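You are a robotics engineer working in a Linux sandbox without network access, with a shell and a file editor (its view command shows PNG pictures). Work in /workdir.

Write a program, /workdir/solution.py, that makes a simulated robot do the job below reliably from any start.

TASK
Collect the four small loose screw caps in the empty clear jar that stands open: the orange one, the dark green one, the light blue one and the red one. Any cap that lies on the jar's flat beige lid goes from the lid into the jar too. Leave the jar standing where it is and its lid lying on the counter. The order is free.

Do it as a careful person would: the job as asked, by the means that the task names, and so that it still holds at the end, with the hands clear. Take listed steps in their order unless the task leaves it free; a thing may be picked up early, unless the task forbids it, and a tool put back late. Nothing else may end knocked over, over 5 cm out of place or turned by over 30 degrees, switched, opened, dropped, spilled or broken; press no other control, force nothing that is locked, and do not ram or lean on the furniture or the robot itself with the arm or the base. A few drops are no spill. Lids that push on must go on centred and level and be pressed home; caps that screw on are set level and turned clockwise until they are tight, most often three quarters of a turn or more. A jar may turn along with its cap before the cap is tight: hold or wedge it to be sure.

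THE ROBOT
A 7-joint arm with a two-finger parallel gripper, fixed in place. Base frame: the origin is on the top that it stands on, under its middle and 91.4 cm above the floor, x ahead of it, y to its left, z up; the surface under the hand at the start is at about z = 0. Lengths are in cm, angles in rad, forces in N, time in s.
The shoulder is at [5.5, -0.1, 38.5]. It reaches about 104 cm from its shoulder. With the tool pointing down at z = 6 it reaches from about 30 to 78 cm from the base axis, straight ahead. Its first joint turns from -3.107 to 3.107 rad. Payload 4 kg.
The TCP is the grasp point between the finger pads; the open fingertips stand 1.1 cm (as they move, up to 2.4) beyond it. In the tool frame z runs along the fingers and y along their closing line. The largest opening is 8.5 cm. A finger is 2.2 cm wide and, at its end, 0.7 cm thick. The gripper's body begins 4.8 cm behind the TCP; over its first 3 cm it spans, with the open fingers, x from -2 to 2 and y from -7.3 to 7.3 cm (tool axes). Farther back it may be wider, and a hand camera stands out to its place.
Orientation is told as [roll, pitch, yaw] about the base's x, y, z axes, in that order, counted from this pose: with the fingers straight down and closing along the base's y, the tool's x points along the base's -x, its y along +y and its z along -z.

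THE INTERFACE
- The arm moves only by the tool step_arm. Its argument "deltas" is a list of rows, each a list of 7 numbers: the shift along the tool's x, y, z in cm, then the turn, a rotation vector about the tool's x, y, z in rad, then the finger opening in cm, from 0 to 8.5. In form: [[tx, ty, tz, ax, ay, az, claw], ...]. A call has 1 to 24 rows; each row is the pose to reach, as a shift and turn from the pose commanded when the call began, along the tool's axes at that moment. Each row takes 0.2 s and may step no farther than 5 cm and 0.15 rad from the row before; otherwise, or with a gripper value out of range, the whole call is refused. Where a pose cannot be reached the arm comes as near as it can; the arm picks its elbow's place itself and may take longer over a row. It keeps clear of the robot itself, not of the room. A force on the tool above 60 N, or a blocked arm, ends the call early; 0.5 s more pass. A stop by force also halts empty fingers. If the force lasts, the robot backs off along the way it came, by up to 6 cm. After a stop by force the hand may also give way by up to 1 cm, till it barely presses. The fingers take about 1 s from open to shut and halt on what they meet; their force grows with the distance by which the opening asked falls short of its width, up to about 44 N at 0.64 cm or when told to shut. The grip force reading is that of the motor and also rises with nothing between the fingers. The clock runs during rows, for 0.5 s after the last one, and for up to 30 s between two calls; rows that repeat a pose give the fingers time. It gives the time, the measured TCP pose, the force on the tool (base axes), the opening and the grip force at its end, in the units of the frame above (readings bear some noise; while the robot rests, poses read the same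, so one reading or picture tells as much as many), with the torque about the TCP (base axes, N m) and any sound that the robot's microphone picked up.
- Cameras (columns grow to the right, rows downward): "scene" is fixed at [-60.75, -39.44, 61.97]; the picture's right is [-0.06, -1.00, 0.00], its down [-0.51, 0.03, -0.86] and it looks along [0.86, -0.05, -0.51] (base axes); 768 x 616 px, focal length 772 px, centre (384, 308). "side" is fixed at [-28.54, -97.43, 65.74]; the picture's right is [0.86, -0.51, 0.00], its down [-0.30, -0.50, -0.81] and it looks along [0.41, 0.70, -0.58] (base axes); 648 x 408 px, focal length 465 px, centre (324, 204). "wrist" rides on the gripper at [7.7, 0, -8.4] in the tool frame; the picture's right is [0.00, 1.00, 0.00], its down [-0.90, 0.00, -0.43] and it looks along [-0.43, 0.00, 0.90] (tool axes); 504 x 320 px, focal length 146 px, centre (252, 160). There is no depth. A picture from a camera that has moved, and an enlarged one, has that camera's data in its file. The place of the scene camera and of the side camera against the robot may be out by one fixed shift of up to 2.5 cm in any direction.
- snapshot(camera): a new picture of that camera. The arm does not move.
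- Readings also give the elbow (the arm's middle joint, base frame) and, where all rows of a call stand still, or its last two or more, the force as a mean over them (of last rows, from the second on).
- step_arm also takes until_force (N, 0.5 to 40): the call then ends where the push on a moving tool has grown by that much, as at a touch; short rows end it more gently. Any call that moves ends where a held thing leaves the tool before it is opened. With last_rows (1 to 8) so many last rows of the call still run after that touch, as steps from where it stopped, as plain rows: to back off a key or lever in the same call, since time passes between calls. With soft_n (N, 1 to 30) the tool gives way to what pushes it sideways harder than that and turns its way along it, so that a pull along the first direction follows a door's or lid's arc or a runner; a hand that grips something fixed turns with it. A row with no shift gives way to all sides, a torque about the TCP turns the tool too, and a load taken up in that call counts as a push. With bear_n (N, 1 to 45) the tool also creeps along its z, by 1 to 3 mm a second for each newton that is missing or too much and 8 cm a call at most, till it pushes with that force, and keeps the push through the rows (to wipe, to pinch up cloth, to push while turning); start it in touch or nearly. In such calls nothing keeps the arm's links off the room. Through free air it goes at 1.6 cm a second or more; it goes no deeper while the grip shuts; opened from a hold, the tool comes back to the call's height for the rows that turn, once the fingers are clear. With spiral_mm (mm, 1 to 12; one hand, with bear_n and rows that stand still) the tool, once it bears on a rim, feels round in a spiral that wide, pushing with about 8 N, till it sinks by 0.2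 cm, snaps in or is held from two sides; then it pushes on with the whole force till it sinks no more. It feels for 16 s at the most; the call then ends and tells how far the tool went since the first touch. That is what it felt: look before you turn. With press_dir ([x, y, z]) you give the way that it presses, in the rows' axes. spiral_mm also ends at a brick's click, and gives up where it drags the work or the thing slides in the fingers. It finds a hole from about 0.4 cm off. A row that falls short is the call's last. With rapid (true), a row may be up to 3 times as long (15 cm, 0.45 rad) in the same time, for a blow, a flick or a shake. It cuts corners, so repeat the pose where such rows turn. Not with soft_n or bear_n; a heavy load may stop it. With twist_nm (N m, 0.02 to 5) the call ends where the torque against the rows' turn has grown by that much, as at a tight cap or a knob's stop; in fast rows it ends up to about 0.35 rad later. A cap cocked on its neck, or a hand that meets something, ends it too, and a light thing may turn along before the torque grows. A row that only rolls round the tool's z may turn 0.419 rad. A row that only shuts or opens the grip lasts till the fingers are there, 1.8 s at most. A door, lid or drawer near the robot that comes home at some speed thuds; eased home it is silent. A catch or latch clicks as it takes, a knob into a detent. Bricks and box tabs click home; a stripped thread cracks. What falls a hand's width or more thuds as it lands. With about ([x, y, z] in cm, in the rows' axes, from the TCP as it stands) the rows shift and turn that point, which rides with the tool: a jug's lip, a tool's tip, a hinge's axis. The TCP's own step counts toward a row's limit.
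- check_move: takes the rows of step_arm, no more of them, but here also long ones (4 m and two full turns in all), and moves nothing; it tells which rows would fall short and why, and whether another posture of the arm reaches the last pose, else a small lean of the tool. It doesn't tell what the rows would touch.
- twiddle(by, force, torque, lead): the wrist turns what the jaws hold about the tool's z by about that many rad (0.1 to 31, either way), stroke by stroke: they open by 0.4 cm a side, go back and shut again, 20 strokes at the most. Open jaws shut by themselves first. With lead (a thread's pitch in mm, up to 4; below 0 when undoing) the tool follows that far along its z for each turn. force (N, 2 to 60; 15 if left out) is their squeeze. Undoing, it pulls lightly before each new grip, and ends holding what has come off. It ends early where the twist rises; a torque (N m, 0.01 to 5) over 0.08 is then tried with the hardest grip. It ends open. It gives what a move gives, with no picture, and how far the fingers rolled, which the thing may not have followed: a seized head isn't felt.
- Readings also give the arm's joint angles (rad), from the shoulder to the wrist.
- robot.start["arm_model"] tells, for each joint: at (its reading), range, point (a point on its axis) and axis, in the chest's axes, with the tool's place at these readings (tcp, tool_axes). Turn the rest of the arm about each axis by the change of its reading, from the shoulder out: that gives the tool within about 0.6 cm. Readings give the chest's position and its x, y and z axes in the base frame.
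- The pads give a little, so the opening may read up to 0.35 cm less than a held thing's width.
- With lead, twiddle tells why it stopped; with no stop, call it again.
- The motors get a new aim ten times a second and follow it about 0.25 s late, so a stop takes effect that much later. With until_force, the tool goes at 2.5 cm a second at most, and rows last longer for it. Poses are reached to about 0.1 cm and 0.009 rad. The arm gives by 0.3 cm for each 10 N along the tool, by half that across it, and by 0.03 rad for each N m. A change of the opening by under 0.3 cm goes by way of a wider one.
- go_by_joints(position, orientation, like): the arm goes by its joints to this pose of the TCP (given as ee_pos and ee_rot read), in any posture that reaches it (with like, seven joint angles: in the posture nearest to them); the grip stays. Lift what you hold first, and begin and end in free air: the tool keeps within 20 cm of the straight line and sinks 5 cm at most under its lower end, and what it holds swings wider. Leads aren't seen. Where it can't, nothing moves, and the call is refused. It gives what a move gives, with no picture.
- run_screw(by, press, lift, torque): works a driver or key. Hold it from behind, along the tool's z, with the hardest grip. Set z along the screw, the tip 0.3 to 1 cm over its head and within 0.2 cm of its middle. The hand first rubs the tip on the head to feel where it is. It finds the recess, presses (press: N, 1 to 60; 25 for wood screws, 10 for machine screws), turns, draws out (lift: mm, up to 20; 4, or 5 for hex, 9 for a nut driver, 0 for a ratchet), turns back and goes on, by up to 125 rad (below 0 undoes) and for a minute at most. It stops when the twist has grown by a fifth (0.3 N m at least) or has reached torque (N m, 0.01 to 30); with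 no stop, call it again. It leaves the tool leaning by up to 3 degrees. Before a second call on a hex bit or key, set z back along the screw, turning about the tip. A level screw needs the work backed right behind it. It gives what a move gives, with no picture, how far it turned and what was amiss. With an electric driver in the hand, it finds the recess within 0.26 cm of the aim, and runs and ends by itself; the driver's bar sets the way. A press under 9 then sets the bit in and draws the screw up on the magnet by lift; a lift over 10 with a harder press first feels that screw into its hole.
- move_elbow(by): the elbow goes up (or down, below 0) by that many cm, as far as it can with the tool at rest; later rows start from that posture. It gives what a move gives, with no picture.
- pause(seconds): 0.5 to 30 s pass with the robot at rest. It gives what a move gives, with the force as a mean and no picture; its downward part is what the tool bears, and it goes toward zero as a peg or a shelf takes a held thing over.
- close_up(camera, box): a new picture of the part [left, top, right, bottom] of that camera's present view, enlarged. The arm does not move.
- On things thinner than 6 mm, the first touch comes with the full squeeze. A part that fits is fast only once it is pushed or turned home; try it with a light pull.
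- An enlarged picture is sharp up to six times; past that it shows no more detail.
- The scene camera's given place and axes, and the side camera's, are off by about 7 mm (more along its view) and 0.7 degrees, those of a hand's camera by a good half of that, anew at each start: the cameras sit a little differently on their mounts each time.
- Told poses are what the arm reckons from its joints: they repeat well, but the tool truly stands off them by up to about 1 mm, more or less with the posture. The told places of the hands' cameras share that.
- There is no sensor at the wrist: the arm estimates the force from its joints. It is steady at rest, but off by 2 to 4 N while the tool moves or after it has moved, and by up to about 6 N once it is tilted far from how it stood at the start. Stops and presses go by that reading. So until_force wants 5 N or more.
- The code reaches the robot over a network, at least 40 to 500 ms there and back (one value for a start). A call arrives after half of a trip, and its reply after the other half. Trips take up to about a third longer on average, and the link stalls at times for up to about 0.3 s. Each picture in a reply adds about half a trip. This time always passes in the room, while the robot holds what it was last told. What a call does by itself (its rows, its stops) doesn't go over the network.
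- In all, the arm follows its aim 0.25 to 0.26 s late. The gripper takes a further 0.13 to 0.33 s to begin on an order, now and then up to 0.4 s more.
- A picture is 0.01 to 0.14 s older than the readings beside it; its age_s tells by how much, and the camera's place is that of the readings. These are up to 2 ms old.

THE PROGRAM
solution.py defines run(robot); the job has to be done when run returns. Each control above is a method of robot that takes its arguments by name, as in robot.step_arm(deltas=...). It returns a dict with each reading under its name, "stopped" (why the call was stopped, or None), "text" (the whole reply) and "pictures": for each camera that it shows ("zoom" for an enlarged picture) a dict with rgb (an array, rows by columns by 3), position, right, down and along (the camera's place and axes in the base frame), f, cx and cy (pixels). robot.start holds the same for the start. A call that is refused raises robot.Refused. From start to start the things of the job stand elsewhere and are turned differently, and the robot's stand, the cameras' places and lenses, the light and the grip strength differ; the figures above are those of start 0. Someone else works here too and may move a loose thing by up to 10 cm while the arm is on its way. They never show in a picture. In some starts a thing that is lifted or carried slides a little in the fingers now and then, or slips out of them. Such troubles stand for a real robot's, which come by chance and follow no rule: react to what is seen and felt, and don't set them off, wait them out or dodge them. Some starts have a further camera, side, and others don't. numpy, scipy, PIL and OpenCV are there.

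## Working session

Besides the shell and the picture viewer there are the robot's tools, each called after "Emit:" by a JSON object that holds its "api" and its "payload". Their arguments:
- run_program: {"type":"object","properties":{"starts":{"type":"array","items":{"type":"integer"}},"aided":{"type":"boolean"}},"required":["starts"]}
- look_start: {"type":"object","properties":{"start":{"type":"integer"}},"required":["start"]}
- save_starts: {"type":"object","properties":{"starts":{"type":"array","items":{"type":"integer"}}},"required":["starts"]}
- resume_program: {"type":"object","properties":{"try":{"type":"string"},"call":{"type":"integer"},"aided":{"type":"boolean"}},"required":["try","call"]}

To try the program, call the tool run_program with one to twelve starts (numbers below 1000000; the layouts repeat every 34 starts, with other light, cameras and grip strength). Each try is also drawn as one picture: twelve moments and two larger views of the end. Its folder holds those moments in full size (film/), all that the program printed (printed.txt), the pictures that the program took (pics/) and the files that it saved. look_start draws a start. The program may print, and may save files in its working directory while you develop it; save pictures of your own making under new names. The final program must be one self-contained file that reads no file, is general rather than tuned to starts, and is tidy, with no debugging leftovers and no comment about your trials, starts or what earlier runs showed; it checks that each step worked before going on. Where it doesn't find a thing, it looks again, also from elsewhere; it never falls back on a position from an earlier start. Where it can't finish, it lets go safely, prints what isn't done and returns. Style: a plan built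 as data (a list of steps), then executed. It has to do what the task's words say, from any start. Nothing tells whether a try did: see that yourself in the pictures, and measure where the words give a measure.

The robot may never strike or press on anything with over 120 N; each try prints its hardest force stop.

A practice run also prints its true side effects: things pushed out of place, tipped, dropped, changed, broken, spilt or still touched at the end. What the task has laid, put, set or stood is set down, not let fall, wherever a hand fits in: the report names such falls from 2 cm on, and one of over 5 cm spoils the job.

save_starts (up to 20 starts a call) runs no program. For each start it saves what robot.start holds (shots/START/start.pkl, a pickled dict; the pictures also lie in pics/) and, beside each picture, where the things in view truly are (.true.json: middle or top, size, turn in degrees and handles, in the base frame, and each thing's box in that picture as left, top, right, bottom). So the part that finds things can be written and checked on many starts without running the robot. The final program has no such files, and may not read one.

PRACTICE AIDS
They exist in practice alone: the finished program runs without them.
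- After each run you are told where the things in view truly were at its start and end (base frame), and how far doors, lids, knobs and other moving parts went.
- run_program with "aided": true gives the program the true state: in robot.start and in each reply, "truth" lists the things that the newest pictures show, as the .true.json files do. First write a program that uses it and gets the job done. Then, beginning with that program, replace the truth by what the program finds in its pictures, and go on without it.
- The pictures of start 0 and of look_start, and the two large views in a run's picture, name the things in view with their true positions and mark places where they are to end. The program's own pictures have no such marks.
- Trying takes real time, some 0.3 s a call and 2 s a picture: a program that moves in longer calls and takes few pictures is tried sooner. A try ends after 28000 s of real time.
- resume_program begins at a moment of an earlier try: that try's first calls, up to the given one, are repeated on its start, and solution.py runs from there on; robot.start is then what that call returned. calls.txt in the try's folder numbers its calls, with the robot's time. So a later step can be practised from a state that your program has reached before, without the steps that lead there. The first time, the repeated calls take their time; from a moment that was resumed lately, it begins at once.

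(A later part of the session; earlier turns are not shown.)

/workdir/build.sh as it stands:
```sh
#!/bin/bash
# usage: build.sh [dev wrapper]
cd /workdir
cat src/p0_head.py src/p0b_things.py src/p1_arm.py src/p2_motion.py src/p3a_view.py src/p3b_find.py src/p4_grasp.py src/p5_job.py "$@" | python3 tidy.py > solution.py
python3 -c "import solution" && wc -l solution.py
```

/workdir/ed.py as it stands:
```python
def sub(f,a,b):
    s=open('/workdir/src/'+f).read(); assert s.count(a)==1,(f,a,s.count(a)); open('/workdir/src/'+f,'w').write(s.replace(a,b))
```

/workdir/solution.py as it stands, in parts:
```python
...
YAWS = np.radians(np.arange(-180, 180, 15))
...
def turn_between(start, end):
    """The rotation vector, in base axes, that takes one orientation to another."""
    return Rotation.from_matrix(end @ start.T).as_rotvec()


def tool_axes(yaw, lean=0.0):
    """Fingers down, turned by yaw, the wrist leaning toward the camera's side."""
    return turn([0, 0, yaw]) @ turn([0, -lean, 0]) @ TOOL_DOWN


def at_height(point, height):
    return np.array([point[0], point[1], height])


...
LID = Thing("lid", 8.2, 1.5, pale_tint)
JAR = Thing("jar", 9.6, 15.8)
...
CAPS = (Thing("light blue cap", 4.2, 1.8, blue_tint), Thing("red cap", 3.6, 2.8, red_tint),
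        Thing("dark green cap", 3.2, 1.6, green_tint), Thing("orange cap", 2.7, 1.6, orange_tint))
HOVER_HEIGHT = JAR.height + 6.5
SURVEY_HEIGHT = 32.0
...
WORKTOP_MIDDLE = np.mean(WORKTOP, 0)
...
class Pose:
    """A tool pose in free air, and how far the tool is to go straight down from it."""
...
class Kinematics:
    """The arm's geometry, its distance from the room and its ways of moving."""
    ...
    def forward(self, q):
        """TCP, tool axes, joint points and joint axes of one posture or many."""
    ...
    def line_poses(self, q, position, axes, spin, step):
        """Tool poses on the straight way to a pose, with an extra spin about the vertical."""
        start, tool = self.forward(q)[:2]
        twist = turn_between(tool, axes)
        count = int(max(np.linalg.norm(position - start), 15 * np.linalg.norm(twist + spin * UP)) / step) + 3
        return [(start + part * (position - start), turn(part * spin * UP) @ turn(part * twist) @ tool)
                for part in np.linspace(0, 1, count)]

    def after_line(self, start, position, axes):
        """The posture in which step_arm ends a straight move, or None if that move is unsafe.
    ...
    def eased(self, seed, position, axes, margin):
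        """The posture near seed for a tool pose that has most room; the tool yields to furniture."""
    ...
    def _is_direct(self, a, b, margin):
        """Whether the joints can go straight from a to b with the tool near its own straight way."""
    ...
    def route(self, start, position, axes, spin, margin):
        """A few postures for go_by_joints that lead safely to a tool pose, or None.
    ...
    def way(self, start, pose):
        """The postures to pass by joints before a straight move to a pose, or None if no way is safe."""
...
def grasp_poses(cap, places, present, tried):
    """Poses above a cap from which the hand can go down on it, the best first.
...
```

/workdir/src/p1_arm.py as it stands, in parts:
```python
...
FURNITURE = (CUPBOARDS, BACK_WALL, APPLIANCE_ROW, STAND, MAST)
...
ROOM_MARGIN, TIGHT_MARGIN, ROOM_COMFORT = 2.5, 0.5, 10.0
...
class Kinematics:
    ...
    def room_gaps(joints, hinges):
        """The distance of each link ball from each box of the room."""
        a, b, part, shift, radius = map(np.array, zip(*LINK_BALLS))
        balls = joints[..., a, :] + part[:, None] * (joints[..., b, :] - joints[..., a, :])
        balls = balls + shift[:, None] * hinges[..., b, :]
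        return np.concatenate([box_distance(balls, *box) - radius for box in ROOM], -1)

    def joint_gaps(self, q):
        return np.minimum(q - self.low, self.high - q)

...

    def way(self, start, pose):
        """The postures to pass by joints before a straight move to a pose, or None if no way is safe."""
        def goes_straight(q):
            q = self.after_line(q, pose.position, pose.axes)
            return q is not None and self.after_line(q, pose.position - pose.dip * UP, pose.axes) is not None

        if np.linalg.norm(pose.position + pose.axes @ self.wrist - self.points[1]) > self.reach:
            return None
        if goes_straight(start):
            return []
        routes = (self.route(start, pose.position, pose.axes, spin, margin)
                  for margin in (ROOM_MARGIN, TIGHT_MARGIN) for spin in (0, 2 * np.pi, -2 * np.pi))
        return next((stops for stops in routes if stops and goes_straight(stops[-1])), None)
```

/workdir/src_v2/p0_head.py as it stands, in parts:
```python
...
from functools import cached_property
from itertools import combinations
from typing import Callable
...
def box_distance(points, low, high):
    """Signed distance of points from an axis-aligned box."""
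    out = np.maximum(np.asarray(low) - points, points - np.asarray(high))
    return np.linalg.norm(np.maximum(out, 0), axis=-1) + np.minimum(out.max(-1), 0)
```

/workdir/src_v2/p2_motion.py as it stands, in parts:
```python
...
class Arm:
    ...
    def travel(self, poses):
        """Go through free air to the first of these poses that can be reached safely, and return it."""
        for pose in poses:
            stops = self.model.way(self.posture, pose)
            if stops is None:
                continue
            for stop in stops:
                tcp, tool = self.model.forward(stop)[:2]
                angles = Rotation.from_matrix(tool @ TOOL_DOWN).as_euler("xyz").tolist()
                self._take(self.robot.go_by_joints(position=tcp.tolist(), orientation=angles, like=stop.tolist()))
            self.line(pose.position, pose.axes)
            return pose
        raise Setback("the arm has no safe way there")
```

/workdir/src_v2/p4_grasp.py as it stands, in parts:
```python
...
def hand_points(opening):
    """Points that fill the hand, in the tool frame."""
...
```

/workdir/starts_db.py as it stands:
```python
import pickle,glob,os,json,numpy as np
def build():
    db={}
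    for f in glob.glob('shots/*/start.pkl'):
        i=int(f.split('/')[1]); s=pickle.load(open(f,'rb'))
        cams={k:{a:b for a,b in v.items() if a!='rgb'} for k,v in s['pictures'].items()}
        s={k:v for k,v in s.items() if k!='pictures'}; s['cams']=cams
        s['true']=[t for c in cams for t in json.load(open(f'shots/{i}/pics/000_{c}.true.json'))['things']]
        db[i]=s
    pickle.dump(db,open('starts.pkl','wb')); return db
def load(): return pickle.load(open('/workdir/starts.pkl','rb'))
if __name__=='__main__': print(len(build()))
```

Emit:
{"api": "save_starts", "payload": {"starts": [100000,100001,100002,100003,100004,100005,100006,100007,100008,100009,100010,100011,100012,100013,100014,100015,100016,100017,100018,100019]}}

```text
shots/100000: start.pkl, pics/000_scene.true.json, pics/000_wrist.true.json, pics/000_side.true.json
shots/100001: start.pkl, pics/000_scene.true.json, pics/000_wrist.true.json, pics/000_side.true.json
shots/100002: start.pkl, pics/000_scene.true.json, pics/000_wrist.true.json, pics/000_side.true.json
shots/100003: start.pkl, pics/000_scene.true.json, pics/000_wrist.true.json, pics/000_side.true.json
shots/100004: start.pkl, pics/000_scene.true.json, pics/000_wrist.true.json, pics/000_side.true.json
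shots/100005: start.pkl, pics/000_scene.true.json, pics/000_wrist.true.json, pics/000_side.true.json
shots/100006: start.pkl, pics/000_scene.true.json, pics/000_wrist.true.json, pics/000_side.true.json
shots/100007: start.pkl, pics/000_scene.true.json, pics/000_wrist.true.json, pics/000_side.true.json
shots/100008: start.pkl, pics/000_scene.true.json, pics/000_wrist.true.json, pics/000_side.true.json
shots/100009: start.pkl, pics/000_scene.true.json, pics/000_wrist.true.json, pics/000_side.true.json
shots/100010: start.pkl, pics/000_scene.true.json, pics/000_wrist.true.json, pics/000_side.true.json
shots/100011: start.pkl, pics/000_scene.true.json, pics/000_wrist.true.json, pics/000_side.true.json
shots/100012: start.pkl, pics/000_scene.true.json, pics/000_wrist.true.json, pics/000_side.true.json
shots/100013: start.pkl, pics/000_scene.true.json, pics/000_wrist.true.json, pics/000_side.true.json
shots/100014: start.pkl, pics/000_scene.true.json, pics/000_wrist.true.json, pics/000_side.true.json
shots/100015: start.pkl, pics/000_scene.true.json, pics/000_wrist.true.json, pics/000_side.true.json
shots/100016: start.pkl, pics/000_scene.true.json, pics/000_wrist.true.json, pics/000_side.true.json
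shots/100017: start.pkl, pics/000_scene.true.json, pics/000_wrist.true.json, pics/000_side.true.json
shots/100018: start.pkl, pics/000_scene.true.json, pics/000_wrist.true.json, pics/000_side.true.json
shots/100019: start.pkl, pics/000_scene.true.json, pics/000_wrist.true.json, pics/000_side.true.json
```

```bash
cd /workdir && diff good_v2.py solution.py; python3 starts_db.py
cat > t_seq2.py <<'E'
from solution import *
import starts_db,time,sys
from multiprocessing import Pool
np.set_printoptions(precision=1,suppress=True,linewidth=200)
db=starts_db.load()
def truth(s):
    y=[t['centre'] for t in s['true'] if t['name']=='clear jar'][0][1]
    return {JAR:np.array([1,y,7.9]),CAPS[0]:np.array([-6,y+10,.9]),CAPS[1]:np.array([0,y-12,1.4]),CAPS[2]:np.array([3,y+18.8,2.3]),CAPS[3]:np.array([3,y+15,2.3]),LID:np.array([3,y+17,.75])}
def seq(i,q0=None,full=True):
    s=db[i]; k=Kinematics(s); q=np.array(s['joint angles']) if q0 is None else q0; pl=truth(s); t=time.time(); log=[]; tcp0=k.forward(q)[0]; el0=k.forward(q)[2][3]
    def travel(poses,tag):
        nonlocal q
        for n,p in enumerate(poses):
            st=k.way(q,p)
            if st is None: continue
            if st: q=st[-1]
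            q=k.after_line(q,p.position,p.axes)
            if n or st: log.append(f'{tag}#{n}{"J"*len(st)}')
            return p
        log.append(tag+':FAIL')
    def upright():
        a=k.forward(q)[1]
        return sorted(map(tool_axes,YAWS),key=lambda x:np.linalg.norm(turn_between(a,x)))
    def survey(c):
        for shift,yaws in (9,[0]),(-9,[0]),(-9,[np.pi/2,-np.pi/2]):
            spot=at_height(c,0)+[0,shift,0]
            if travel([Pose(at_height(spot+p*(WORKTOP_MIDDLE-spot),SURVEY_HEIGHT),tool_axes(y)) for p in np.linspace(0,1,6) for y in yaws],'s') is None: return False
        return True
    if survey(np.mean([pl[x] for x in CAPS+(JAR,)],0)) and full:
        for cap in CAPS:
            p=travel(grasp_poses(cap,pl,k.forward(q)[1],[])[:15],cap.name.split()[-2][0])
            if p is None: continue
            pl.pop(cap)
            travel([Pose(at_height(pl[JAR],HOVER_HEIGHT),a,HOVER_HEIGHT-JAR.height) for a in upright()],'j')
            travel([Pose(at_height(pl[JAR]-a@np.array([7.7,0,-8.4]),HOVER_HEIGHT+2),a) for a in upright()],'l')
        survey(pl[JAR])
    return i,tcp0,el0,time.time()-t,' '.join(log)
if __name__=='__main__':
    with Pool(2) as P: R=P.map(seq,sorted(db))
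    print(len(R),'fails',[r for r in R if 'FAIL' in r[4]])
    print('slowest'); [print(r) for r in sorted(R,key=lambda r:-r[3])[:8]]
    print(Counter(r[4] for r in R).most_common(30))
    print('cornered',[r[0] for r in R if r[1][2]<30])
    T=np.array([r[1] for r in R]); print(T.min(0),T.max(0))
    import pickle; pickle.dump(R,open('/tmp/seq.pkl','wb'))
E
OMP_NUM_THREADS=1 timeout 570 python3 t_seq2.py
```

```text
120c120
< ROOM_MARGIN, ROOM_COMFORT = 2.5, 10.0
---
> ROOM_MARGIN, TIGHT_MARGIN, ROOM_COMFORT = 2.5, 0.5, 10.0
176c176
<     def is_free(self, start, path):
---
>     def is_free(self, start, path, margin):
178c178
<         room = np.minimum(self.room_gaps(*self.forward(start)[2:]) - 0.2, ROOM_MARGIN)
---
>         room = np.minimum(self.room_gaps(*self.forward(start)[2:]) - 0.2, margin)
202c202
<         return path[-1] if smooth and self.is_free(start, path) else None
---
>         return path[-1] if smooth and self.is_free(start, path, ROOM_MARGIN) else None
204c204
<     def eased(self, seed, position, axes):
---
>     def eased(self, seed, position, axes, margin):
210c210
<                          4 * np.maximum(ROOM_MARGIN + 0.8 - room, 0), 0.02 * np.maximum(ROOM_COMFORT - room, 0),
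---
>                          4 * np.maximum(margin + 0.8 - room, 0), 0.02 * np.maximum(ROOM_COMFORT - room, 0),
215c215
<     def _is_direct(self, a, b):
---
>     def _is_direct(self, a, b, margin):
223c223
<         return straying < 3 and sagging < 1 and tipping < 0.02 and self.is_free(a, path)
---
>         return straying < 3 and sagging < 1 and tipping < 0.02 and self.is_free(a, path, margin)
225c225
<     def route(self, start, position, axes, spin=0.0):
---
>     def route(self, start, position, axes, spin, margin):
232,233c232,233
<         if self.room_gaps(joints, hinges).min() < ROOM_MARGIN - 0.5:
<             start = self.eased(start, tcp, tool)
---
>         if self.room_gaps(joints, hinges).min() < margin - 0.5:
>             start = self.eased(start, tcp, tool, margin)
237c237
<             dense.append(self.eased(dense[-1], *pose))
---
>             dense.append(self.eased(dense[-1], *pose, margin))
243c243,244
<             at = next((k for k in range(len(dense) - 1, at, -1) if self._is_direct(dense[at], dense[k])), None)
---
>             ahead = range(len(dense) - 1, at, -1)
>             at = next((k for k in ahead if self._is_direct(dense[at], dense[k], margin)), None)
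259c260,261
<         routes = (self.route(start, pose.position, pose.axes, spin) for spin in (0, 2 * np.pi, -2 * np.pi))
---
>         routes = (self.route(start, pose.position, pose.axes, spin, margin)
>                   for margin in (ROOM_MARGIN, TIGHT_MARGIN) for spin in (0, 2 * np.pi, -2 * np.pi))
261
261 fails []
slowest
(1055, array([ 43.2, -23.5,  28. ]), array([39.5,  7.5, 62.9]), 6.806119918823242, 's#0JJJ s#0J b#0J g#0J o#0J')
(1089, array([ 43.3, -23.4,  28.1]), array([39.5,  7.6, 62.9]), 6.641140460968018, 's#0JJJ s#0J b#0J g#0J o#0J')
(1085, array([ 43.2, -23.5,  28. ]), array([39.4,  7.4, 63. ]), 6.478893518447876, 's#0JJJ s#0J b#0J')
(1050, array([ 28.4, -32.1,  34.9]), array([ -2.4, -34.9,  60.4]), 6.402589559555054, 's#0JJJ')
(1072, array([ 43.2, -23.5,  28.1]), array([39.4,  7.4, 63. ]), 6.3632729053497314, 's#0JJJ b#0J')
(1044, array([ 43.3, -23.4,  28.1]), array([39.4,  7.6, 63. ]), 6.2438805103302, 's#0JJJ s#0J b#0J g#0J o#0J')
(1066, array([ 43.2, -23.5,  28.1]), array([39.4,  7.4, 63. ]), 5.851561069488525, 's#0JJJ b#0J')
(1073, array([ 27.3, -37. ,  34.9]), array([ -0.5, -39.5,  51.5]), 5.780919790267944, 's#0JJJ')
[('l#0J', 126), ('j#0J', 52), ('s#0JJJ s#0J b#0J', 28), ('', 18), ('s#0JJJ s#0J b#0J g#0J o#0J', 13), ('s#0JJJ', 9), ('s#0J', 7), ('s#0JJJ b#0J', 6), ('s#0JJ s#0J b#0J', 1), ('s#0JJ', 1)]
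cornered [333, 1002, 1008, 1022, 1044, 1055, 1066, 1072, 1085, 1089, 5003, 800011, 823543, 900104, 900106, 966667]
[-30.8 -52.2  28. ] [ 43.3 -23.3  47.9]
```

Emit:
{"api": "run_program", "payload": {"starts": [333,1002,1066,1044,5003,800011], "aided": false}}

```text
start 333: the program ran to its end; ended at 184 s after 84 calls; force stops 0; side effects: none; picture: runs/031_start333/film.png
truly, at the start (base frame, cm): orange bottle cap middle [3.0, -32.0, 2.3], turned -90.0 degrees; clear jar middle [1.0, -47.0, 7.9], turned -90.0 degrees; lid middle [3.0, -28.2, 2.3], turned -90.0 degrees; lid middle [-6.0, -37.0, 0.9], turned -90.0 degrees; lid middle [0.0, -59.0, 1.4], turned -90.0 degrees; kettle lid middle [33.1, -23.5, 21.5], turned to -0.0 degrees (shut 0.0, open 82.0); kettle base plug middle [48.8, -14.0, 21.6], turned -90.0 degrees; kettle middle [33.0, -26.3, 11.4], turned -90.0 degrees; kettle base cord middle [46.4, -14.6, 6.8]; lid middle [41.5, -45.0, 15.4], turned -90.0 degrees; lid middle [40.0, -3.0, 13.4], turned -90.0 degrees; kettle base middle [33.0, -23.2, 1.2], turned -90.0 degrees; jar of rice middle [41.5, -45.0, 7.9], turned -90.0 degrees; jar of ground coffee middle [40.0, -3.0, 6.9], turned -90.0 degrees; kettle switch middle [23.3, -28.8, 3.8], turned to 0.0 degrees (shut 0.0, open 14.0); oil bottle middle [41.2, -54.8, 10.9], turned 12.0 degrees
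truly, at the end (base frame, cm): orange bottle cap middle [3.6, -45.9, 3.4], turned -136.0 degrees; clear jar middle [1.0, -47.0, 7.9], turned -90.0 degrees; lid middle [3.2, -49.1, 3.6], turned -158.0 degrees; lid middle [1.1, -47.0, 1.3], turned -89.0 degrees; lid middle [-0.9, -46.2, 3.3], turned -97.0 degrees; kitchen scale tare button middle [14.4, -57.5, 1.9], slid to -0.0 (shut 0.0, open 0.2); slice of bread middle [16.9, -72.0, 1.9]; kitchen scale middle [23.0, -52.0, 0.9], turned -90.0 degrees; bread board middle [17.0, -72.0, 0.6], turned -90.0 degrees; lid middle [3.0, -30.0, 0.7], turned -90.0 degrees; lid middle [41.5, -45.0, 15.4], turned -90.0 degrees
truly, parts that move: kettle lid turns from 0 (shut) to 82 (open) degrees: -0 at the start, -0 to -0 on the way, -0 at the end; kettle switch turns from 0 (shut) to 14 (open) degrees: 0 at the start, 0 to 0 on the way, 0 at the end; kitchen scale tare button slides from 0 (shut) to 2 (open) mm: -0 at the start, -0 to -0 on the way, -0 at the end; toaster cancel button slides from 0 (shut) to 2 (open) mm: -0 at the start, -0 to -0 on the way, -0 at the end; toaster browning dial turns from 0 (shut) to 250 (open) degrees: 100 at the start, 100 to 100 on the way, 100 at the end
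All four caps are in the jar.

start 1002: the program ran to its end; ended at 142 s after 84 calls; force stops 0; side effects: none; picture: runs/031_start1002/film.png
truly, at the start (base frame, cm): orange bottle cap middle [3.0, -32.0, 2.3], turned -90.0 degrees; clear jar middle [1.0, -47.0, 7.9], turned -90.0 degrees; lid middle [3.0, -28.2, 2.3], turned -90.0 degrees; lid middle [-6.0, -37.0, 0.9], turned -90.0 degrees; lid middle [0.0, -59.0, 1.4], turned -90.0 degrees; kettle lid middle [33.1, -23.5, 21.5], turned to -0.0 degrees (shut 0.0, open 82.0); kettle base plug middle [48.8, -14.0, 21.6], turned -90.0 degrees; kettle middle [33.0, -26.3, 11.4], turned -90.0 degrees; kettle base cord middle [46.4, -14.6, 6.8]; lid middle [41.5, -45.0, 15.4], turned -90.0 degrees; lid middle [40.0, -3.0, 13.4], turned -90.0 degrees; kettle base middle [33.0, -23.2, 1.2], turned -90.0 degrees; jar of rice middle [41.5, -45.0, 7.9], turned -90.0 degrees; jar of ground coffee middle [40.0, -3.0, 6.9], turned -90.0 degrees; kettle switch middle [23.3, -28.8, 3.8], turned to 0.0 degrees (shut 0.0, open 14.0); oil bottle middle [44.9, -55.9, 10.9], turned 43.0 degrees
truly, at the end (base frame, cm): orange bottle cap middle [1.0, -47.0, 7.4], turned -98.0 degrees; clear jar middle [1.0, -47.0, 7.9], turned -90.0 degrees; lid middle [1.7, -47.0, 5.8], turned -92.0 degrees; lid middle [1.1, -47.1, 1.3], turned -89.0 degrees; lid middle [1.2, -47.1, 3.6], turned -98.0 degrees; kitchen scale tare button middle [14.4, -57.5, 1.9], slid to -0.0 (shut 0.0, open 0.2); slice of bread middle [16.9, -72.0, 1.9]; kitchen scale middle [23.0, -52.0, 0.9], turned -90.0 degrees; bread board middle [17.0, -72.0, 0.6], turned -90.0 degrees; lid middle [3.0, -30.0, 0.7], turned -90.0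 degrees
truly, parts that move: kettle lid turns from 0 (shut) to 82 (open) degrees: -0 at the start, -0 to -0 on the way, -0 at the end; kettle switch turns from 0 (shut) to 14 (open) degrees: 0 at the start, 0 to 0 on the way, 0 at the end; kitchen scale tare button slides from 0 (shut) to 2 (open) mm: -0 at the start, -0 to -0 on the way, -0 at the end; toaster cancel button slides from 0 (shut) to 2 (open) mm: -0 at the start, -0 to -0 on the way, -0 at the end; toaster browning dial turns from 0 (shut) to 250 (open) degrees: 100 at the start, 100 to 100 on the way, 100 at the end
All four caps are in the jar.

start 1066: the program ran to its end; ended at 155 s after 82 calls; force stops 0; side effects: none; picture: runs/031_start1066/film.png
truly, at the start (base frame, cm): orange bottle cap middle [3.0, -42.0, 2.3], turned -90.0 degrees; clear jar middle [1.0, -57.0, 7.9], turned -90.0 degrees; lid middle [3.0, -38.2, 2.3], turned -90.0 degrees; lid middle [-6.0, -47.0, 0.9], turned -90.0 degrees; lid middle [0.0, -69.0, 1.4], turned -90.0 degrees; kettle base plug middle [48.8, -24.0, 21.6], turned -90.0 degrees; kettle lid middle [33.1, -33.5, 21.5], turned to -0.0 degrees (shut 0.0, open 82.0); lid middle [40.0, -13.0, 13.4], turned -90.0 degrees; kettle base cord middle [46.4, -24.6, 6.8]; jar of ground coffee middle [40.0, -13.0, 6.9], turned -90.0 degrees; kettle middle [33.0, -36.3, 11.4], turned -90.0 degrees; multicooker plug middle [48.8, 5.0, 21.6], turned -90.0 degrees; kettle base middle [33.0, -33.2, 1.2], turned -90.0 degrees; measuring jug middle [22.0, -10.0, 7.3], turned -70.0 degrees; lid middle [41.5, -55.0, 15.4], turned -90.0 degrees; kettle switch middle [23.3, -38.8, 3.8], turned to 0.0 degrees (shut 0.0, open 14.0)
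truly, at the end (base frame, cm): orange bottle cap middle [4.1, -57.8, 1.7], turned -117.0 degrees; clear jar middle [1.0, -57.0, 7.9], turned -90.0 degrees; lid middle [-0.4, -54.8, 3.8], turned 152.0 degrees; lid middle [1.3, -56.0, 1.3], turned -87.0 degrees; lid middle [0.1, -59.4, 2.2], turned -25.0 degrees; kitchen scale tare button middle [14.4, -67.5, 1.9], slid to -0.0 (shut 0.0, open 0.2); slice of bread middle [16.9, -82.0, 1.9]; kitchen scale middle [23.0, -62.0, 0.9], turned -90.0 degrees; bread board middle [17.0, -82.0, 0.6], turned -90.0 degrees; lid middle [3.0, -40.0, 0.7], turned -90.0 degrees; lid middle [41.5, -55.0, 15.4], turned -90.0 degrees
truly, parts that move: kettle lid turns from 0 (shut) to 82 (open) degrees: -0 at the start, -0 to -0 on the way, -0 at the end; kettle switch turns from 0 (shut) to 14 (open) degrees: 0 at the start, 0 to 0 on the way, 0 at the end; kitchen scale tare button slides from 0 (shut) to 2 (open) mm: -0 at the start, -0 to -0 on the way, -0 at the end; toaster cancel button slides from 0 (shut) to 2 (open) mm: -0 at the start, -0 to -0 on the way, -0 at the end; toaster browning dial turns from 0 (shut) to 250 (open) degrees: 100 at the start, 100 to 100 on the way, 100 at the end
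All four caps are in the jar.

start 1044: the program ran to its end; ended at 154 s after 84 calls; force stops 0; side effects: none; picture: runs/031_start1044/film.png
truly, at the start (base frame, cm): orange bottle cap middle [3.0, -32.0, 2.3], turned -90.0 degrees; clear jar middle [1.0, -47.0, 7.9], turned -90.0 degrees; lid middle [3.0, -28.2, 2.3], turned -90.0 degrees; lid middle [-6.0, -37.0, 0.9], turned -90.0 degrees; lid middle [0.0, -59.0, 1.4], turned -90.0 degrees; kettle lid middle [33.1, -23.5, 21.5], turned to -0.0 degrees (shut 0.0, open 82.0); kettle base plug middle [48.8, -14.0, 21.6], turned -90.0 degrees; kettle middle [33.0, -26.3, 11.4], turned -90.0 degrees; kettle base cord middle [46.4, -14.6, 6.8]; lid middle [41.5, -45.0, 15.4], turned -90.0 degrees; lid middle [40.0, -3.0, 13.4], turned -90.0 degrees; kettle base middle [33.0, -23.2, 1.2], turned -90.0 degrees; jar of rice middle [41.5, -45.0, 7.9], turned -90.0 degrees; jar of ground coffee middle [40.0, -3.0, 6.9], turned -90.0 degrees; kettle switch middle [23.3, -28.8, 3.8], turned to 0.0 degrees (shut 0.0, open 14.0); measuring jug middle [22.0, 0.0, 7.3], turned -70.0 degrees
truly, at the end (base frame, cm): orange bottle cap middle [-0.9, -46.9, 3.5], turned 128.0 degrees; clear jar middle [1.0, -47.0, 7.9], turned -90.0 degrees; lid middle [0.6, -43.8, 2.0], turned -176.0 degrees; lid middle [0.8, -47.1, 1.3], turned -88.0 degrees; lid middle [1.6, -49.0, 3.4], turned -96.0 degrees; kitchen scale tare button middle [14.4, -57.5, 1.9], slid to -0.0 (shut 0.0, open 0.2); slice of bread middle [16.9, -72.0, 1.9]; kitchen scale middle [23.0, -52.0, 0.9], turned -90.0 degrees; bread board middle [17.0, -72.0, 0.6], turned -90.0 degrees; lid middle [3.0, -30.0, 0.7], turned -90.0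 degrees
truly, parts that move: kettle lid turns from 0 (shut) to 82 (open) degrees: -0 at the start, -0 to -0 on the way, -0 at the end; kettle switch turns from 0 (shut) to 14 (open) degrees: 0 at the start, 0 to 0 on the way, 0 at the end; kitchen scale tare button slides from 0 (shut) to 2 (open) mm: -0 at the start, -0 to -0 on the way, -0 at the end; toaster cancel button slides from 0 (shut) to 2 (open) mm: -0 at the start, -0 to -0 on the way, -0 at the end
All four caps are in the jar.

start 5003: the program ran to its end; ended at 174 s after 85 calls; force stops 0; side effects: none; picture: runs/031_start5003/film.png
truly, at the start (base frame, cm): orange bottle cap middle [3.0, -32.0, 2.3], turned -90.0 degrees; clear jar middle [1.0, -47.0, 7.9], turned -90.0 degrees; lid middle [3.0, -28.2, 2.3], turned -90.0 degrees; lid middle [-6.0, -37.0, 0.9], turned -90.0 degrees; lid middle [0.0, -59.0, 1.4], turned -90.0 degrees; kettle lid middle [33.1, -23.5, 21.5], turned to -0.0 degrees (shut 0.0, open 82.0); kettle base plug middle [48.8, -14.0, 21.6], turned -90.0 degrees; kettle middle [33.0, -26.3, 11.4], turned -90.0 degrees; kettle base cord middle [46.4, -14.6, 6.8]; lid middle [41.5, -45.0, 15.4], turned -90.0 degrees; lid middle [40.0, -3.0, 13.4], turned -90.0 degrees; kettle base middle [33.0, -23.2, 1.2], turned -90.0 degrees; jar of rice middle [41.5, -45.0, 7.9], turned -90.0 degrees; jar of ground coffee middle [40.0, -3.0, 6.9], turned -90.0 degrees; kettle switch middle [23.3, -28.8, 3.8], turned to 0.0 degrees (shut 0.0, open 14.0); oil bottle middle [43.8, -54.8, 10.9], turned 92.0 degrees
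truly, at the end (base frame, cm): orange bottle cap middle [0.9, -47.3, 7.4], turned -90.0 degrees; clear jar middle [1.0, -47.0, 7.9], turned -90.0 degrees; lid middle [0.9, -47.1, 5.8], turned -90.0 degrees; lid middle [0.9, -46.9, 1.3], turned -88.0 degrees; lid middle [0.8, -47.1, 3.6], turned -95.0 degrees; kitchen scale tare button middle [14.4, -57.5, 1.9], slid to -0.0 (shut 0.0, open 0.2); slice of bread middle [16.9, -72.0, 1.9]; kitchen scale middle [23.0, -52.0, 0.9], turned -90.0 degrees; bread board middle [17.0, -72.0, 0.6], turned -90.0 degrees; lid middle [3.0, -30.0, 0.7], turned -90.0 degrees
truly, parts that move: kettle lid turns from 0 (shut) to 82 (open) degrees: -0 at the start, -0 to -0 on the way, -0 at the end; kettle switch turns from 0 (shut) to 14 (open) degrees: 0 at the start, 0 to 0 on the way, 0 at the end; kitchen scale tare button slides from 0 (shut) to 2 (open) mm: -0 at the start, -0 to -0 on the way, -0 at the end; toaster cancel button slides from 0 (shut) to 2 (open) mm: -0 at the start, -0 to -0 on the way, -0 at the end; toaster browning dial turns from 0 (shut) to 250 (open) degrees: 100 at the start, 100 to 100 on the way, 100 at the end; plate drawer slides from 0 (shut) to 450 (open) mm: 0 at the start, 0 to 0 on the way, 0 at the end
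All four caps are in the jar.

start 800011: the program ran to its end; ended at 158 s after 83 calls; force stops 0; side effects: none; picture: runs/031_start800011/film.png
truly, at the start (base frame, cm): orange bottle cap middle [3.0, -37.0, 2.3], turned -90.0 degrees; clear jar middle [1.0, -52.0, 7.9], turned -90.0 degrees; lid middle [3.0, -33.2, 2.3], turned -90.0 degrees; lid middle [-6.0, -42.0, 0.9], turned -90.0 degrees; lid middle [0.0, -64.0, 1.4], turned -90.0 degrees; kettle base plug middle [48.8, -19.0, 21.6], turned -90.0 degrees; kettle lid middle [33.1, -28.5, 21.5], turned to -0.0 degrees (shut 0.0, open 82.0); lid middle [40.0, -8.0, 13.4], turned -90.0 degrees; kettle base cord middle [46.4, -19.6, 6.8]; kettle middle [33.0, -31.3, 11.4], turned -90.0 degrees; jar of ground coffee middle [40.0, -8.0, 6.9], turned -90.0 degrees; lid middle [41.5, -50.0, 15.4], turned -90.0 degrees; kettle base middle [33.0, -28.2, 1.2], turned -90.0 degrees; kettle switch middle [23.3, -33.8, 3.8], turned to 0.0 degrees (shut 0.0, open 14.0); jar of rice middle [41.5, -50.0, 7.9], turned -90.0 degrees; multicooker plug middle [48.8, 10.0, 21.6], turned -90.0 degrees
truly, at the end (base frame, cm): orange bottle cap middle [1.0, -52.0, 7.4], turned -103.0 degrees; clear jar middle [1.0, -52.0, 7.9], turned -90.0 degrees; lid middle [1.0, -52.1, 5.8], turned -89.0 degrees; lid middle [0.8, -51.9, 1.3], turned -80.0 degrees; lid middle [1.1, -52.1, 3.6], turned -96.0 degrees; kitchen scale tare button middle [14.4, -62.5, 1.9], slid to -0.0 (shut 0.0, open 0.2); slice of bread middle [16.9, -77.0, 1.9]; kitchen scale middle [23.0, -57.0, 0.9], turned -90.0 degrees; bread board middle [17.0, -77.0, 0.6], turned -90.0 degrees; lid middle [3.0, -35.0, 0.7], turned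 -90.0 degrees
truly, parts that move: kettle lid turns from 0 (shut) to 82 (open) degrees: -0 at the start, -0 to -0 on the way, -0 at the end; kettle switch turns from 0 (shut) to 14 (open) degrees: 0 at the start, 0 to 0 on the way, 0 at the end; kitchen scale tare button slides from 0 (shut) to 2 (open) mm: -0 at the start, -0 to -0 on the way, -0 at the end; toaster cancel button slides from 0 (shut) to 2 (open) mm: -0 at the start, -0 to -0 on the way, -0 at the end
All four caps are in the jar.
```

```bash
cd /workdir && cat > t_syn.py <<'E'
from t_seq2 import *
def make(n):
    rng=np.random.default_rng(n); i=sorted(db)[n%len(db)]; k=Kinematics(db[i])
    seeds=[np.array(s['joint angles']) for s in db.values()]
    while True:
        p=rng.uniform([-32,-53,27],[44,-20,49]); seed=seeds[rng.integers(len(seeds))]+rng.normal(0,.25,7)
        def mis(q):
            t,a=k.forward(q)[:2]; return np.r_[t-p,60*turn_between(tool_axes(0),a),.05*(q-seed)]
        q=least_squares(mis,seed,method='lm').x; t,a,J,H=k.forward(q); g=k.room_gaps(J,H).reshape(6,7).min(1)
        if np.linalg.norm(t-p)<.1 and k.joint_gaps(q).min()>.1 and g[0]>-2 and g[1]>0 and g[2:].min()>1 and (g.min()<4 or rng.random()<.15):
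            return seq(i,q,False)+(q,g)
if __name__=='__main__':
    with Pool(2) as P: R=P.map(make,range(400))
    F=[r for r in R if 'FAIL' in r[4]]; print(len(R),len(F))
    for r in F: print(r)
    print(Counter(r[4] for r in R).most_common(30))
E
OMP_NUM_THREADS=1 timeout 570 python3 t_syn.py
```

```text
400 7
(1061, array([-19.8, -33.7,  45.1]), array([ 10.4, -28.1,  69.5]), 9.570310354232788, 's:FAIL', array([-1.4,  0.7,  1.7,  1.4, -0.7,  1.8, -0.2]), array([ 1.3, 33.8, 32.6, 43.3, 25.9, 38.7]))
(1090, array([-15.3, -48.1,  39.2]), array([ 11.1, -31.6,  65.8]), 8.852386713027954, 's:FAIL', array([-1.4,  0.8,  1.5,  1.2, -0.9,  1.7, -0.5]), array([ 1.4, 32.6, 29.8, 41. , 28.6, 36. ]))
(100016, array([-16.6, -42.8,  43.8]), array([ 10.9, -28.9,  68.8]), 9.402307033538818, 's:FAIL', array([-1.4,  0.8,  1.5,  1.3, -0.8,  1.8, -0.5]), array([ 0.6, 33. , 32. , 42.8, 26.6, 38.2]))
(1027, array([-13.9, -44.2,  31.2]), array([ 13. , -29.1,  68.1]), 9.089853048324585, 's:FAIL', array([-1.3,  0.8,  1.3,  1.5, -0.8,  1.4, -0.5]), array([-1.7, 30.1, 31. , 42.3, 27.1, 37.7]))
(1031, array([-15.8, -42.3,  30.4]), array([ 13.6, -31.8,  64.9]), 8.680327653884888, 's:FAIL', array([-1.3,  0.9,  1.5,  1.6, -0.9,  1.5, -0.3]), array([-0.8, 30. , 28.6, 40.4, 29.2, 35.3]))
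(1062, array([-17.1, -39.1,  30.6]), array([ 12.2, -29.6,  67.8]), 8.655059099197388, 's:FAIL', array([-1.3,  0.8,  1.4,  1.7, -0.8,  1.4, -0.3]), array([-0.5, 31.3, 31. , 42.2, 27.3, 37.5]))
(1079, array([-11.3, -49.2,  44. ]), array([ 12.3, -29.9,  67.4]), 8.53174114227295, 's:FAIL', array([-1.3,  0.8,  1.5,  1.1, -0.8,  1.8, -0.7]), array([-0.3, 31.3, 30.7, 41.9, 27.6, 37.2]))
[('', 287), ('s#0JJ', 41), ('s#0J', 35), ('s#0JJ s#0J', 11), ('s#0JJJ s#0J', 11), ('s:FAIL', 7), ('s#0JJJ', 6), ('s#0J s#0J', 2)]
```

View /workdir/runs/031_start333/film.png

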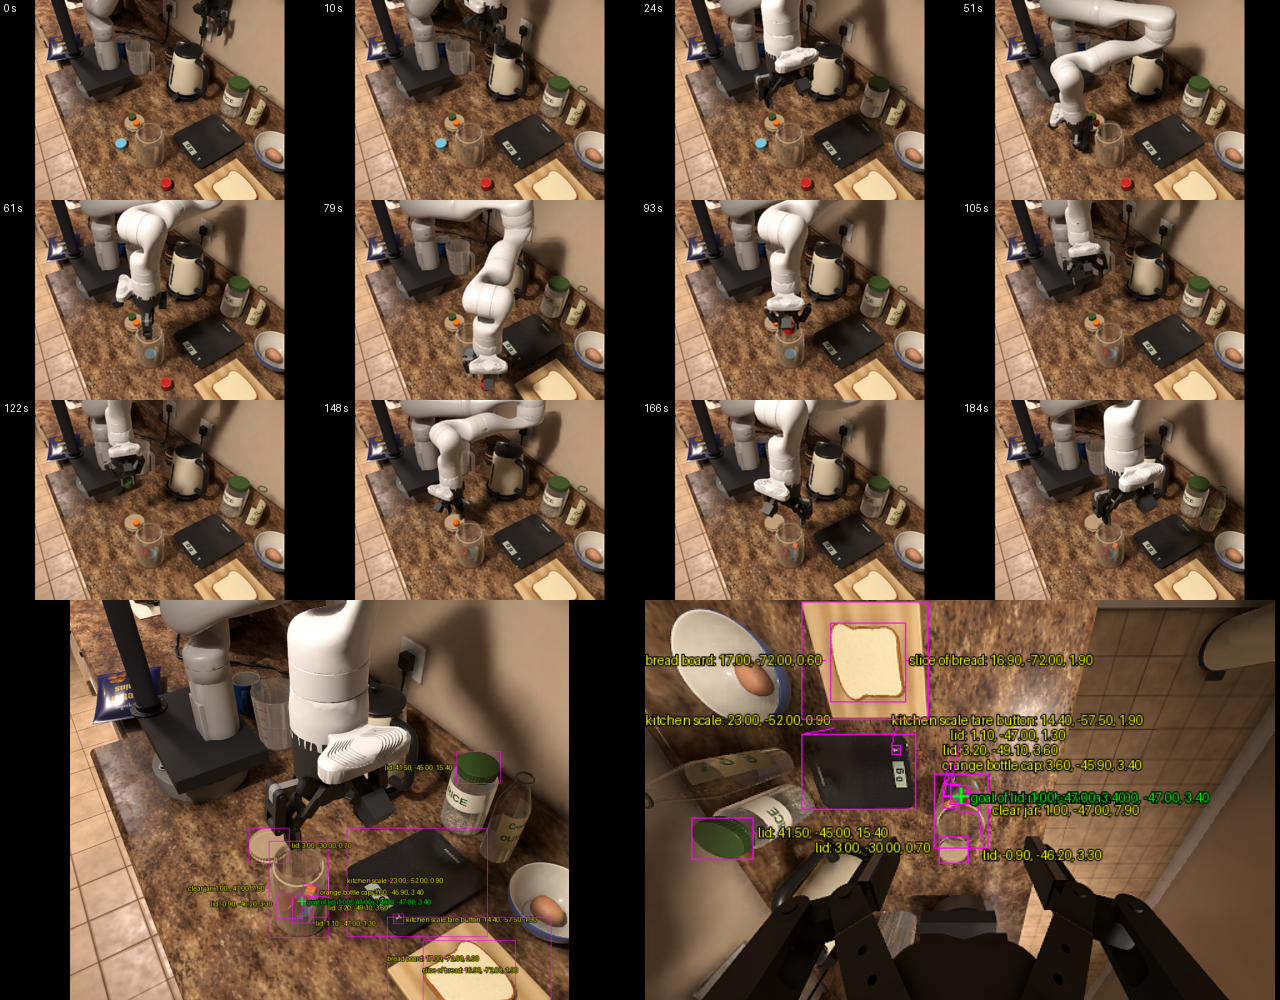

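```bash
cd /workdir && cp solution.py good_v3.py && cp -r src src_v3 && cat > t_syn2.py <<'E'
from t_seq2 import *
np.set_printoptions(precision=2,suppress=True,linewidth=200)
names=['CUP','WALL','APPL','STAND','MAST','COUNTER']
k=Kinematics(db[1090]); seed=np.array([-1.4,  0.8,  1.5,  1.2, -0.9,  1.7, -0.5]); p=np.array([-15.3, -48.1,  39.2])
def mis(q):
    t,a,J,H=k.forward(q); return np.r_[t-p,60*turn_between(tool_axes(0),a),.3*(J[3]-[11.1,-31.6,65.8])]
q=least_squares(mis,seed,method='lm').x
pos=np.array([0,-36,32.]); ax=tool_axes(0)
for m in (2.5,.5):
    tcp,tool,J,H=k.forward(q); start=q
    if k.room_gaps(J,H).min()<m-.5: start=k.eased(q,tcp,tool,m)
    dense=[start]
    for pose in k.line_poses(start,pos,ax,0,4.0):
        dense.append(k.eased(dense[-1],*pose,m)); f=k.forward(dense[-1]); g=k.room_gaps(*f[2:])
        print('  ',dense[-1],f[0],'want',pose[0],'el',f[2][3],'gap %.1f'%g.min(),names[g.argmin()//7],g.argmin()%7,'direct',k._is_direct(dense[-2],dense[-1],m))
    r=k.route(q,pos,ax,0,m); print(m,r, r and k.after_line(r[-1],pos,ax))
E
python3 t_syn2.py
```

```text
   [-1.44  0.85  1.4   1.14 -0.85  1.74 -0.57] [-16.45 -48.86  39.4 ] want [-16.43 -48.85  39.4 ] el [  9.18 -31.89  65.8 ] gap 3.3 CUP 1 direct True
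   [-1.44  0.85  1.39  1.16 -0.84  1.74 -0.56] [-16.13 -48.34  38.64] want [-14.08 -47.01  38.34] el [  9.28 -31.92  65.74] gap 3.2 CUP 1 direct True
   [-1.43  0.85  1.38  1.19 -0.84  1.73 -0.54] [-15.84 -47.75  37.74] want [-11.73 -45.18  37.28] el [  9.39 -31.96  65.69] gap 3.1 CUP 1 direct True
   [-1.43  0.86  1.37  1.23 -0.83  1.72 -0.53] [-15.58 -47.08  36.68] want [ -9.39 -43.34  36.23] el [  9.5  -31.99  65.63] gap 3.1 CUP 1 direct True
   [-1.43  0.86  1.36  1.28 -0.83  1.69 -0.5 ] [-15.37 -46.26  35.37] want [ -7.04 -41.51  35.17] el [  9.62 -32.03  65.57] gap 3.0 CUP 1 direct True
   [-1.42  0.86  1.34  1.34 -0.83  1.66 -0.47] [-15.18 -45.24  33.79] want [ -4.69 -39.67  34.11] el [  9.74 -32.07  65.51] gap 2.9 CUP 1 direct True
   [-1.42  0.86  1.33  1.42 -0.83  1.61 -0.43] [-15.03 -43.83  31.77] want [ -2.35 -37.84  33.06] el [  9.85 -32.09  65.46] gap 2.8 CUP 1 direct True
   [-1.42  0.86  1.31  1.52 -0.84  1.55 -0.36] [-14.86 -41.81  29.21] want [  0. -36.  32.] el [  9.95 -32.09  65.45] gap 2.7 CUP 1 direct True
2.5 None None
   [-1.38  0.85  1.46  1.21 -0.86  1.73 -0.54] [-15.31 -48.11  39.2 ] want [-15.3 -48.1  39.2] el [ 11.15 -31.72  65.69] gap 1.3 CUP 2 direct True
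   [-1.37  0.83  1.42  1.24 -0.83  1.7  -0.54] [-14.82 -47.45  38.36] want [-13.12 -46.37  38.17] el [ 11.27 -31.15  66.32] gap 1.2 CUP 1 direct True
   [-1.37  0.84  1.41  1.28 -0.82  1.69 -0.53] [-14.52 -46.83  37.41] want [-10.93 -44.64  37.14] el [ 11.38 -31.17  66.28] gap 1.2 CUP 1 direct True
   [-1.36  0.84  1.4   1.32 -0.82  1.67 -0.51] [-14.23 -46.13  36.3 ] want [ -8.74 -42.91  36.11] el [ 11.49 -31.19  66.23] gap 1.1 CUP 1 direct True
   [-1.36  0.84  1.38  1.36 -0.82  1.65 -0.49] [-13.97 -45.31  34.97] want [ -6.56 -41.19  35.09] el [ 11.6  -31.21  66.19] gap 1.0 CUP 1 direct True
   [-1.36  0.84  1.37  1.42 -0.82  1.62 -0.46] [-13.7  -44.31  33.4 ] want [ -4.37 -39.46  34.06] el [ 11.72 -31.23  66.14] gap 0.9 CUP 1 direct True
   [-1.35  0.84  1.35  1.49 -0.82  1.57 -0.42] [-13.42 -43.07  31.5 ] want [ -2.19 -37.73  33.03] el [ 11.84 -31.25  66.09] gap 0.8 CUP 1 direct True
   [-1.35  0.84  1.34  1.58 -0.83  1.51 -0.37] [-13.1  -41.37  29.16] want [  0. -36.  32.] el [ 11.95 -31.27  66.04] gap 0.7 CUP 1 direct True
0.5 None None
```

```bash
cd /workdir && cmp solution.py good_v3.py && python3 - <<'E'
from ed import sub
f='p1_arm.py'
sub(f,"ROOM_MARGIN, TIGHT_MARGIN, ROOM_COMFORT = 2.5, 0.5, 10.0\n",
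      "ROOM_MARGIN, ROOM_COMFORT = 2.5, 10.0\nTIGHT_MARGIN = 0.5  # lets the elbow pass the corner between the wall and the cupboards\n")
sub(f,"def way(self, start, pose):","def way(self, start, pose, margin):")
sub(f,"""        routes = (self.route(start, pose.position, pose.axes, spin, margin)
                  for margin in (ROOM_MARGIN, TIGHT_MARGIN) for spin in (0, 2 * np.pi, -2 * np.pi))
""","""        routes = (self.route(start, pose.position, pose.axes, spin, margin) for spin in (0, 2 * np.pi, -2 * np.pi))
""")
f='p2_motion.py'
sub(f,'''        """Go through free air to the first of these poses that can be reached safely, and return it."""
        for pose in poses:
            stops = self.model.way(self.posture, pose)
''','''        """Go through free air to the first of these poses that can be reached safely, and return it.

        A tight way is taken only if none of them has a roomy one.
        """
        for margin, pose in product((ROOM_MARGIN, TIGHT_MARGIN), poses):
            stops = self.model.way(self.posture, pose, margin)
''')
sub('p0_head.py',"from itertools import combinations","from itertools import combinations, product")
s=open('t_seq2.py').read()
s=s.replace("""        for n,p in enumerate(poses):
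            st=k.way(q,p)
""","""        for m,(n,p) in product((ROOM_MARGIN,TIGHT_MARGIN),enumerate(poses)):
            st=k.way(q,p,m)
""").replace("""{"J"*len(st)}')""","""{"J"*len(st)}'+'T'*(m<1))""")
open('t_seq2.py','w').write(s)
E
./build.sh && diff good_v3.py solution.py; awk 'length>120' solution.py; OMP_NUM_THREADS=1 timeout 570 python3 t_seq2.py
```

```text
866 solution.py
9c9
< from itertools import combinations
---
> from itertools import combinations, product
120c120,121
< ROOM_MARGIN, TIGHT_MARGIN, ROOM_COMFORT = 2.5, 0.5, 10.0
---
> ROOM_MARGIN, ROOM_COMFORT = 2.5, 10.0
> TIGHT_MARGIN = 0.5  # lets the elbow pass the corner between the wall and the cupboards
250c251
<     def way(self, start, pose):
---
>     def way(self, start, pose, margin):
260,261c261
<         routes = (self.route(start, pose.position, pose.axes, spin, margin)
<                   for margin in (ROOM_MARGIN, TIGHT_MARGIN) for spin in (0, 2 * np.pi, -2 * np.pi))
---
>         routes = (self.route(start, pose.position, pose.axes, spin, margin) for spin in (0, 2 * np.pi, -2 * np.pi))
328,330c328,333
<         """Go through free air to the first of these poses that can be reached safely, and return it."""
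<         for pose in poses:
<             stops = self.model.way(self.posture, pose)
---
>         """Go through free air to the first of these poses that can be reached safely, and return it.
> 
>         A tight way is taken only if none of them has a roomy one.
>         """
>         for margin, pose in product((ROOM_MARGIN, TIGHT_MARGIN), poses):
>             stops = self.model.way(self.posture, pose, margin)
261 fails []
slowest
(333, array([ 43.3, -23.4,  28. ]), array([39.5,  7.6, 62.9]), 10.770259857177734, 's#0JJJT s#0J b#0J g#0J o#0J')
(900104, array([ 43.2, -23.4,  28.1]), array([39.4,  7.5, 63. ]), 10.594142436981201, 's#0JJJT s#0J b#0J')
(5003, array([ 43.3, -23.4,  28. ]), array([39.5,  7.6, 62.9]), 10.500566005706787, 's#0JJJT s#0J b#0J g#0J o#0J')
(900106, array([ 43.3, -23.5,  28.1]), array([39.4,  7.5, 62.9]), 10.464210510253906, 's#0JJJT s#0J b#0J g#0J o#0J')
(1089, array([ 43.3, -23.4,  28.1]), array([39.5,  7.6, 62.9]), 10.201244354248047, 's#0JJJT s#0J b#0J g#0J o#0J')
(1055, array([ 43.2, -23.5,  28. ]), array([39.5,  7.5, 62.9]), 10.021246194839478, 's#0JJJT s#0J b#0J g#0J o#0J')
(1022, array([ 43.2, -23.5,  28.1]), array([39.5,  7.4, 63. ]), 9.92700743675232, 's#0JJJT s#0J b#0J')
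(1085, array([ 43.2, -23.5,  28. ]), array([39.4,  7.4, 63. ]), 9.872703313827515, 's#0JJJT s#0J b#0J')
[('l#0J', 126), ('j#0J', 52), ('s#0JJJ s#0J b#0J', 21), ('', 18), ('s#0JJJ', 9), ('s#0J', 7), ('s#0JJJT s#0J b#0J g#0J o#0J', 7), ('s#0JJJT s#0J b#0J', 7), ('s#0JJJ s#0J b#0J g#0J o#0J', 6), ('s#0JJJ b#0J', 4), ('s#0JJJT b#0J', 2), ('s#0JJ s#0J b#0J', 1), ('s#0JJ', 1)]
cornered [333, 1002, 1008, 1022, 1044, 1055, 1066, 1072, 1085, 1089, 5003, 800011, 823543, 900104, 900106, 966667]
[-30.8 -52.2  28. ] [ 43.3 -23.3  47.9]
```

```bash
cd /workdir && cat > t_clu.py <<'E'
from t_seq2 import *
from scipy.cluster.hierarchy import fclusterdata
hand=hand_points(8.5)[::3]
def first(i):
    s=db[i]; k=Kinematics(s); q=np.array(s['joint angles']); pl=truth(s)
    c=at_height(np.mean([pl[x] for x in CAPS+(JAR,)],0),32)+[0,9,0]; p=Pose(c,tool_axes(0))
    for m in ROOM_MARGIN,TIGHT_MARGIN:
        st=k.way(q,p,m)
        if st is not None: break
    if st:
        path=np.vstack([a+np.linspace(0,1,25)[:,None]*(b-a) for a,b in zip([q]+st,st)]); tcp,tool=k.forward(path)[:2]
    else:
        L=k.line_poses(q,p.position,p.axes,0,1.); tcp=np.array([l[0] for l in L]); tool=np.array([l[1] for l in L])
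    P=tcp[:,None]+hand@tool.transpose(0,2,1)
    return i,q,k.forward(q)[0],k.forward(q)[2][3],len(st),np.array([box_distance(P,*b).min() for b in FURNITURE]),P[...,2].min()
if __name__=='__main__':
    with Pool(2) as P: R=P.map(first,sorted(db))
    lab=fclusterdata(np.array([r[3] for r in R]),9,'distance',method='average')
    for l in sorted(set(lab)):
        G=[r for r,x in zip(R,lab) if x==l]
        print(len(G),'elbow',np.mean([r[3] for r in G],0),'tcp',np.min([r[2] for r in G],0),np.max([r[2] for r in G],0),'stops',set(r[4] for r in G),'hand gaps',np.min([r[5] for r in G],0),'zmin %.1f'%min(r[6] for r in G),[r[0] for r in G][:14])
    print([(r[0],r[4]) for r in R if r[4] in(1,2)])
E
OMP_NUM_THREADS=1 timeout 570 python3 t_clu.py
```

```text
16 elbow [39.4  7.5 62.9] tcp [ 43.2 -23.5  28. ] [ 43.3 -23.3  28.1] stops {3} hand gaps [15.1  0.1  2.3 19.9 34.1] zmin 27.3 [333, 1002, 1008, 1022, 1044, 1055, 1066, 1072, 1085, 1089, 5003, 800011, 823543, 900104]
4 elbow [ 35.1 -19.2  62.1] tcp [ 28.6 -52.2  34.8] [ 38.2 -48.7  35. ] stops {3} hand gaps [11.5  5.2  3.3 25.3 39.3] zmin 28.3 [32, 1015, 10014, 10018]
27 elbow [38.9 -9.9 62.4] tcp [ 17.4 -46.5  34.8] [ 41.8 -32.   35. ] stops {2, 3} hand gaps [11.5  1.7  3.3 22.3 34.3] zmin 28.3 [5, 7, 8, 19, 22, 35, 37, 1001, 1014, 1017, 1032, 1033, 1034, 1041]
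1 elbow [ 43.5 -13.7  51.9] tcp [ 27.5 -36.9  34.9] [ 27.5 -36.9  34.9] stops {3} hand gaps [11.6 16.   4.2 22.3 34.3] zmin 29.2 [16]
203 elbow [  2.7 -10.3  78.8] tcp [-30.8 -48.1  34.8] [ 17.3 -27.   47.9] stops {0} hand gaps [ 1.1 26.2  9.6 22.3 31.3] zmin 31.4 [0, 1, 2, 3, 4, 6, 9, 10, 11, 12, 14, 15, 17, 18]
5 elbow [-10.8 -35.8  53. ] tcp [ 17.4 -33.3  34.9] [ 18.1 -33.   34.9] stops {3} hand gaps [11.6 24.7  4.5 20.3 32.3] zmin 29.3 [13, 26, 39, 1025, 900110]
5 elbow [ -0.7 -37.7  55.3] tcp [ 25.7 -37.   34.9] [ 33.3 -31.7  35. ] stops {2, 3} hand gaps [11.5 10.1  4.3 22.7 37.5] zmin 29.3 [1050, 1073, 900102, 900107, 990001]
[(618033, 2), (900102, 2)]
```

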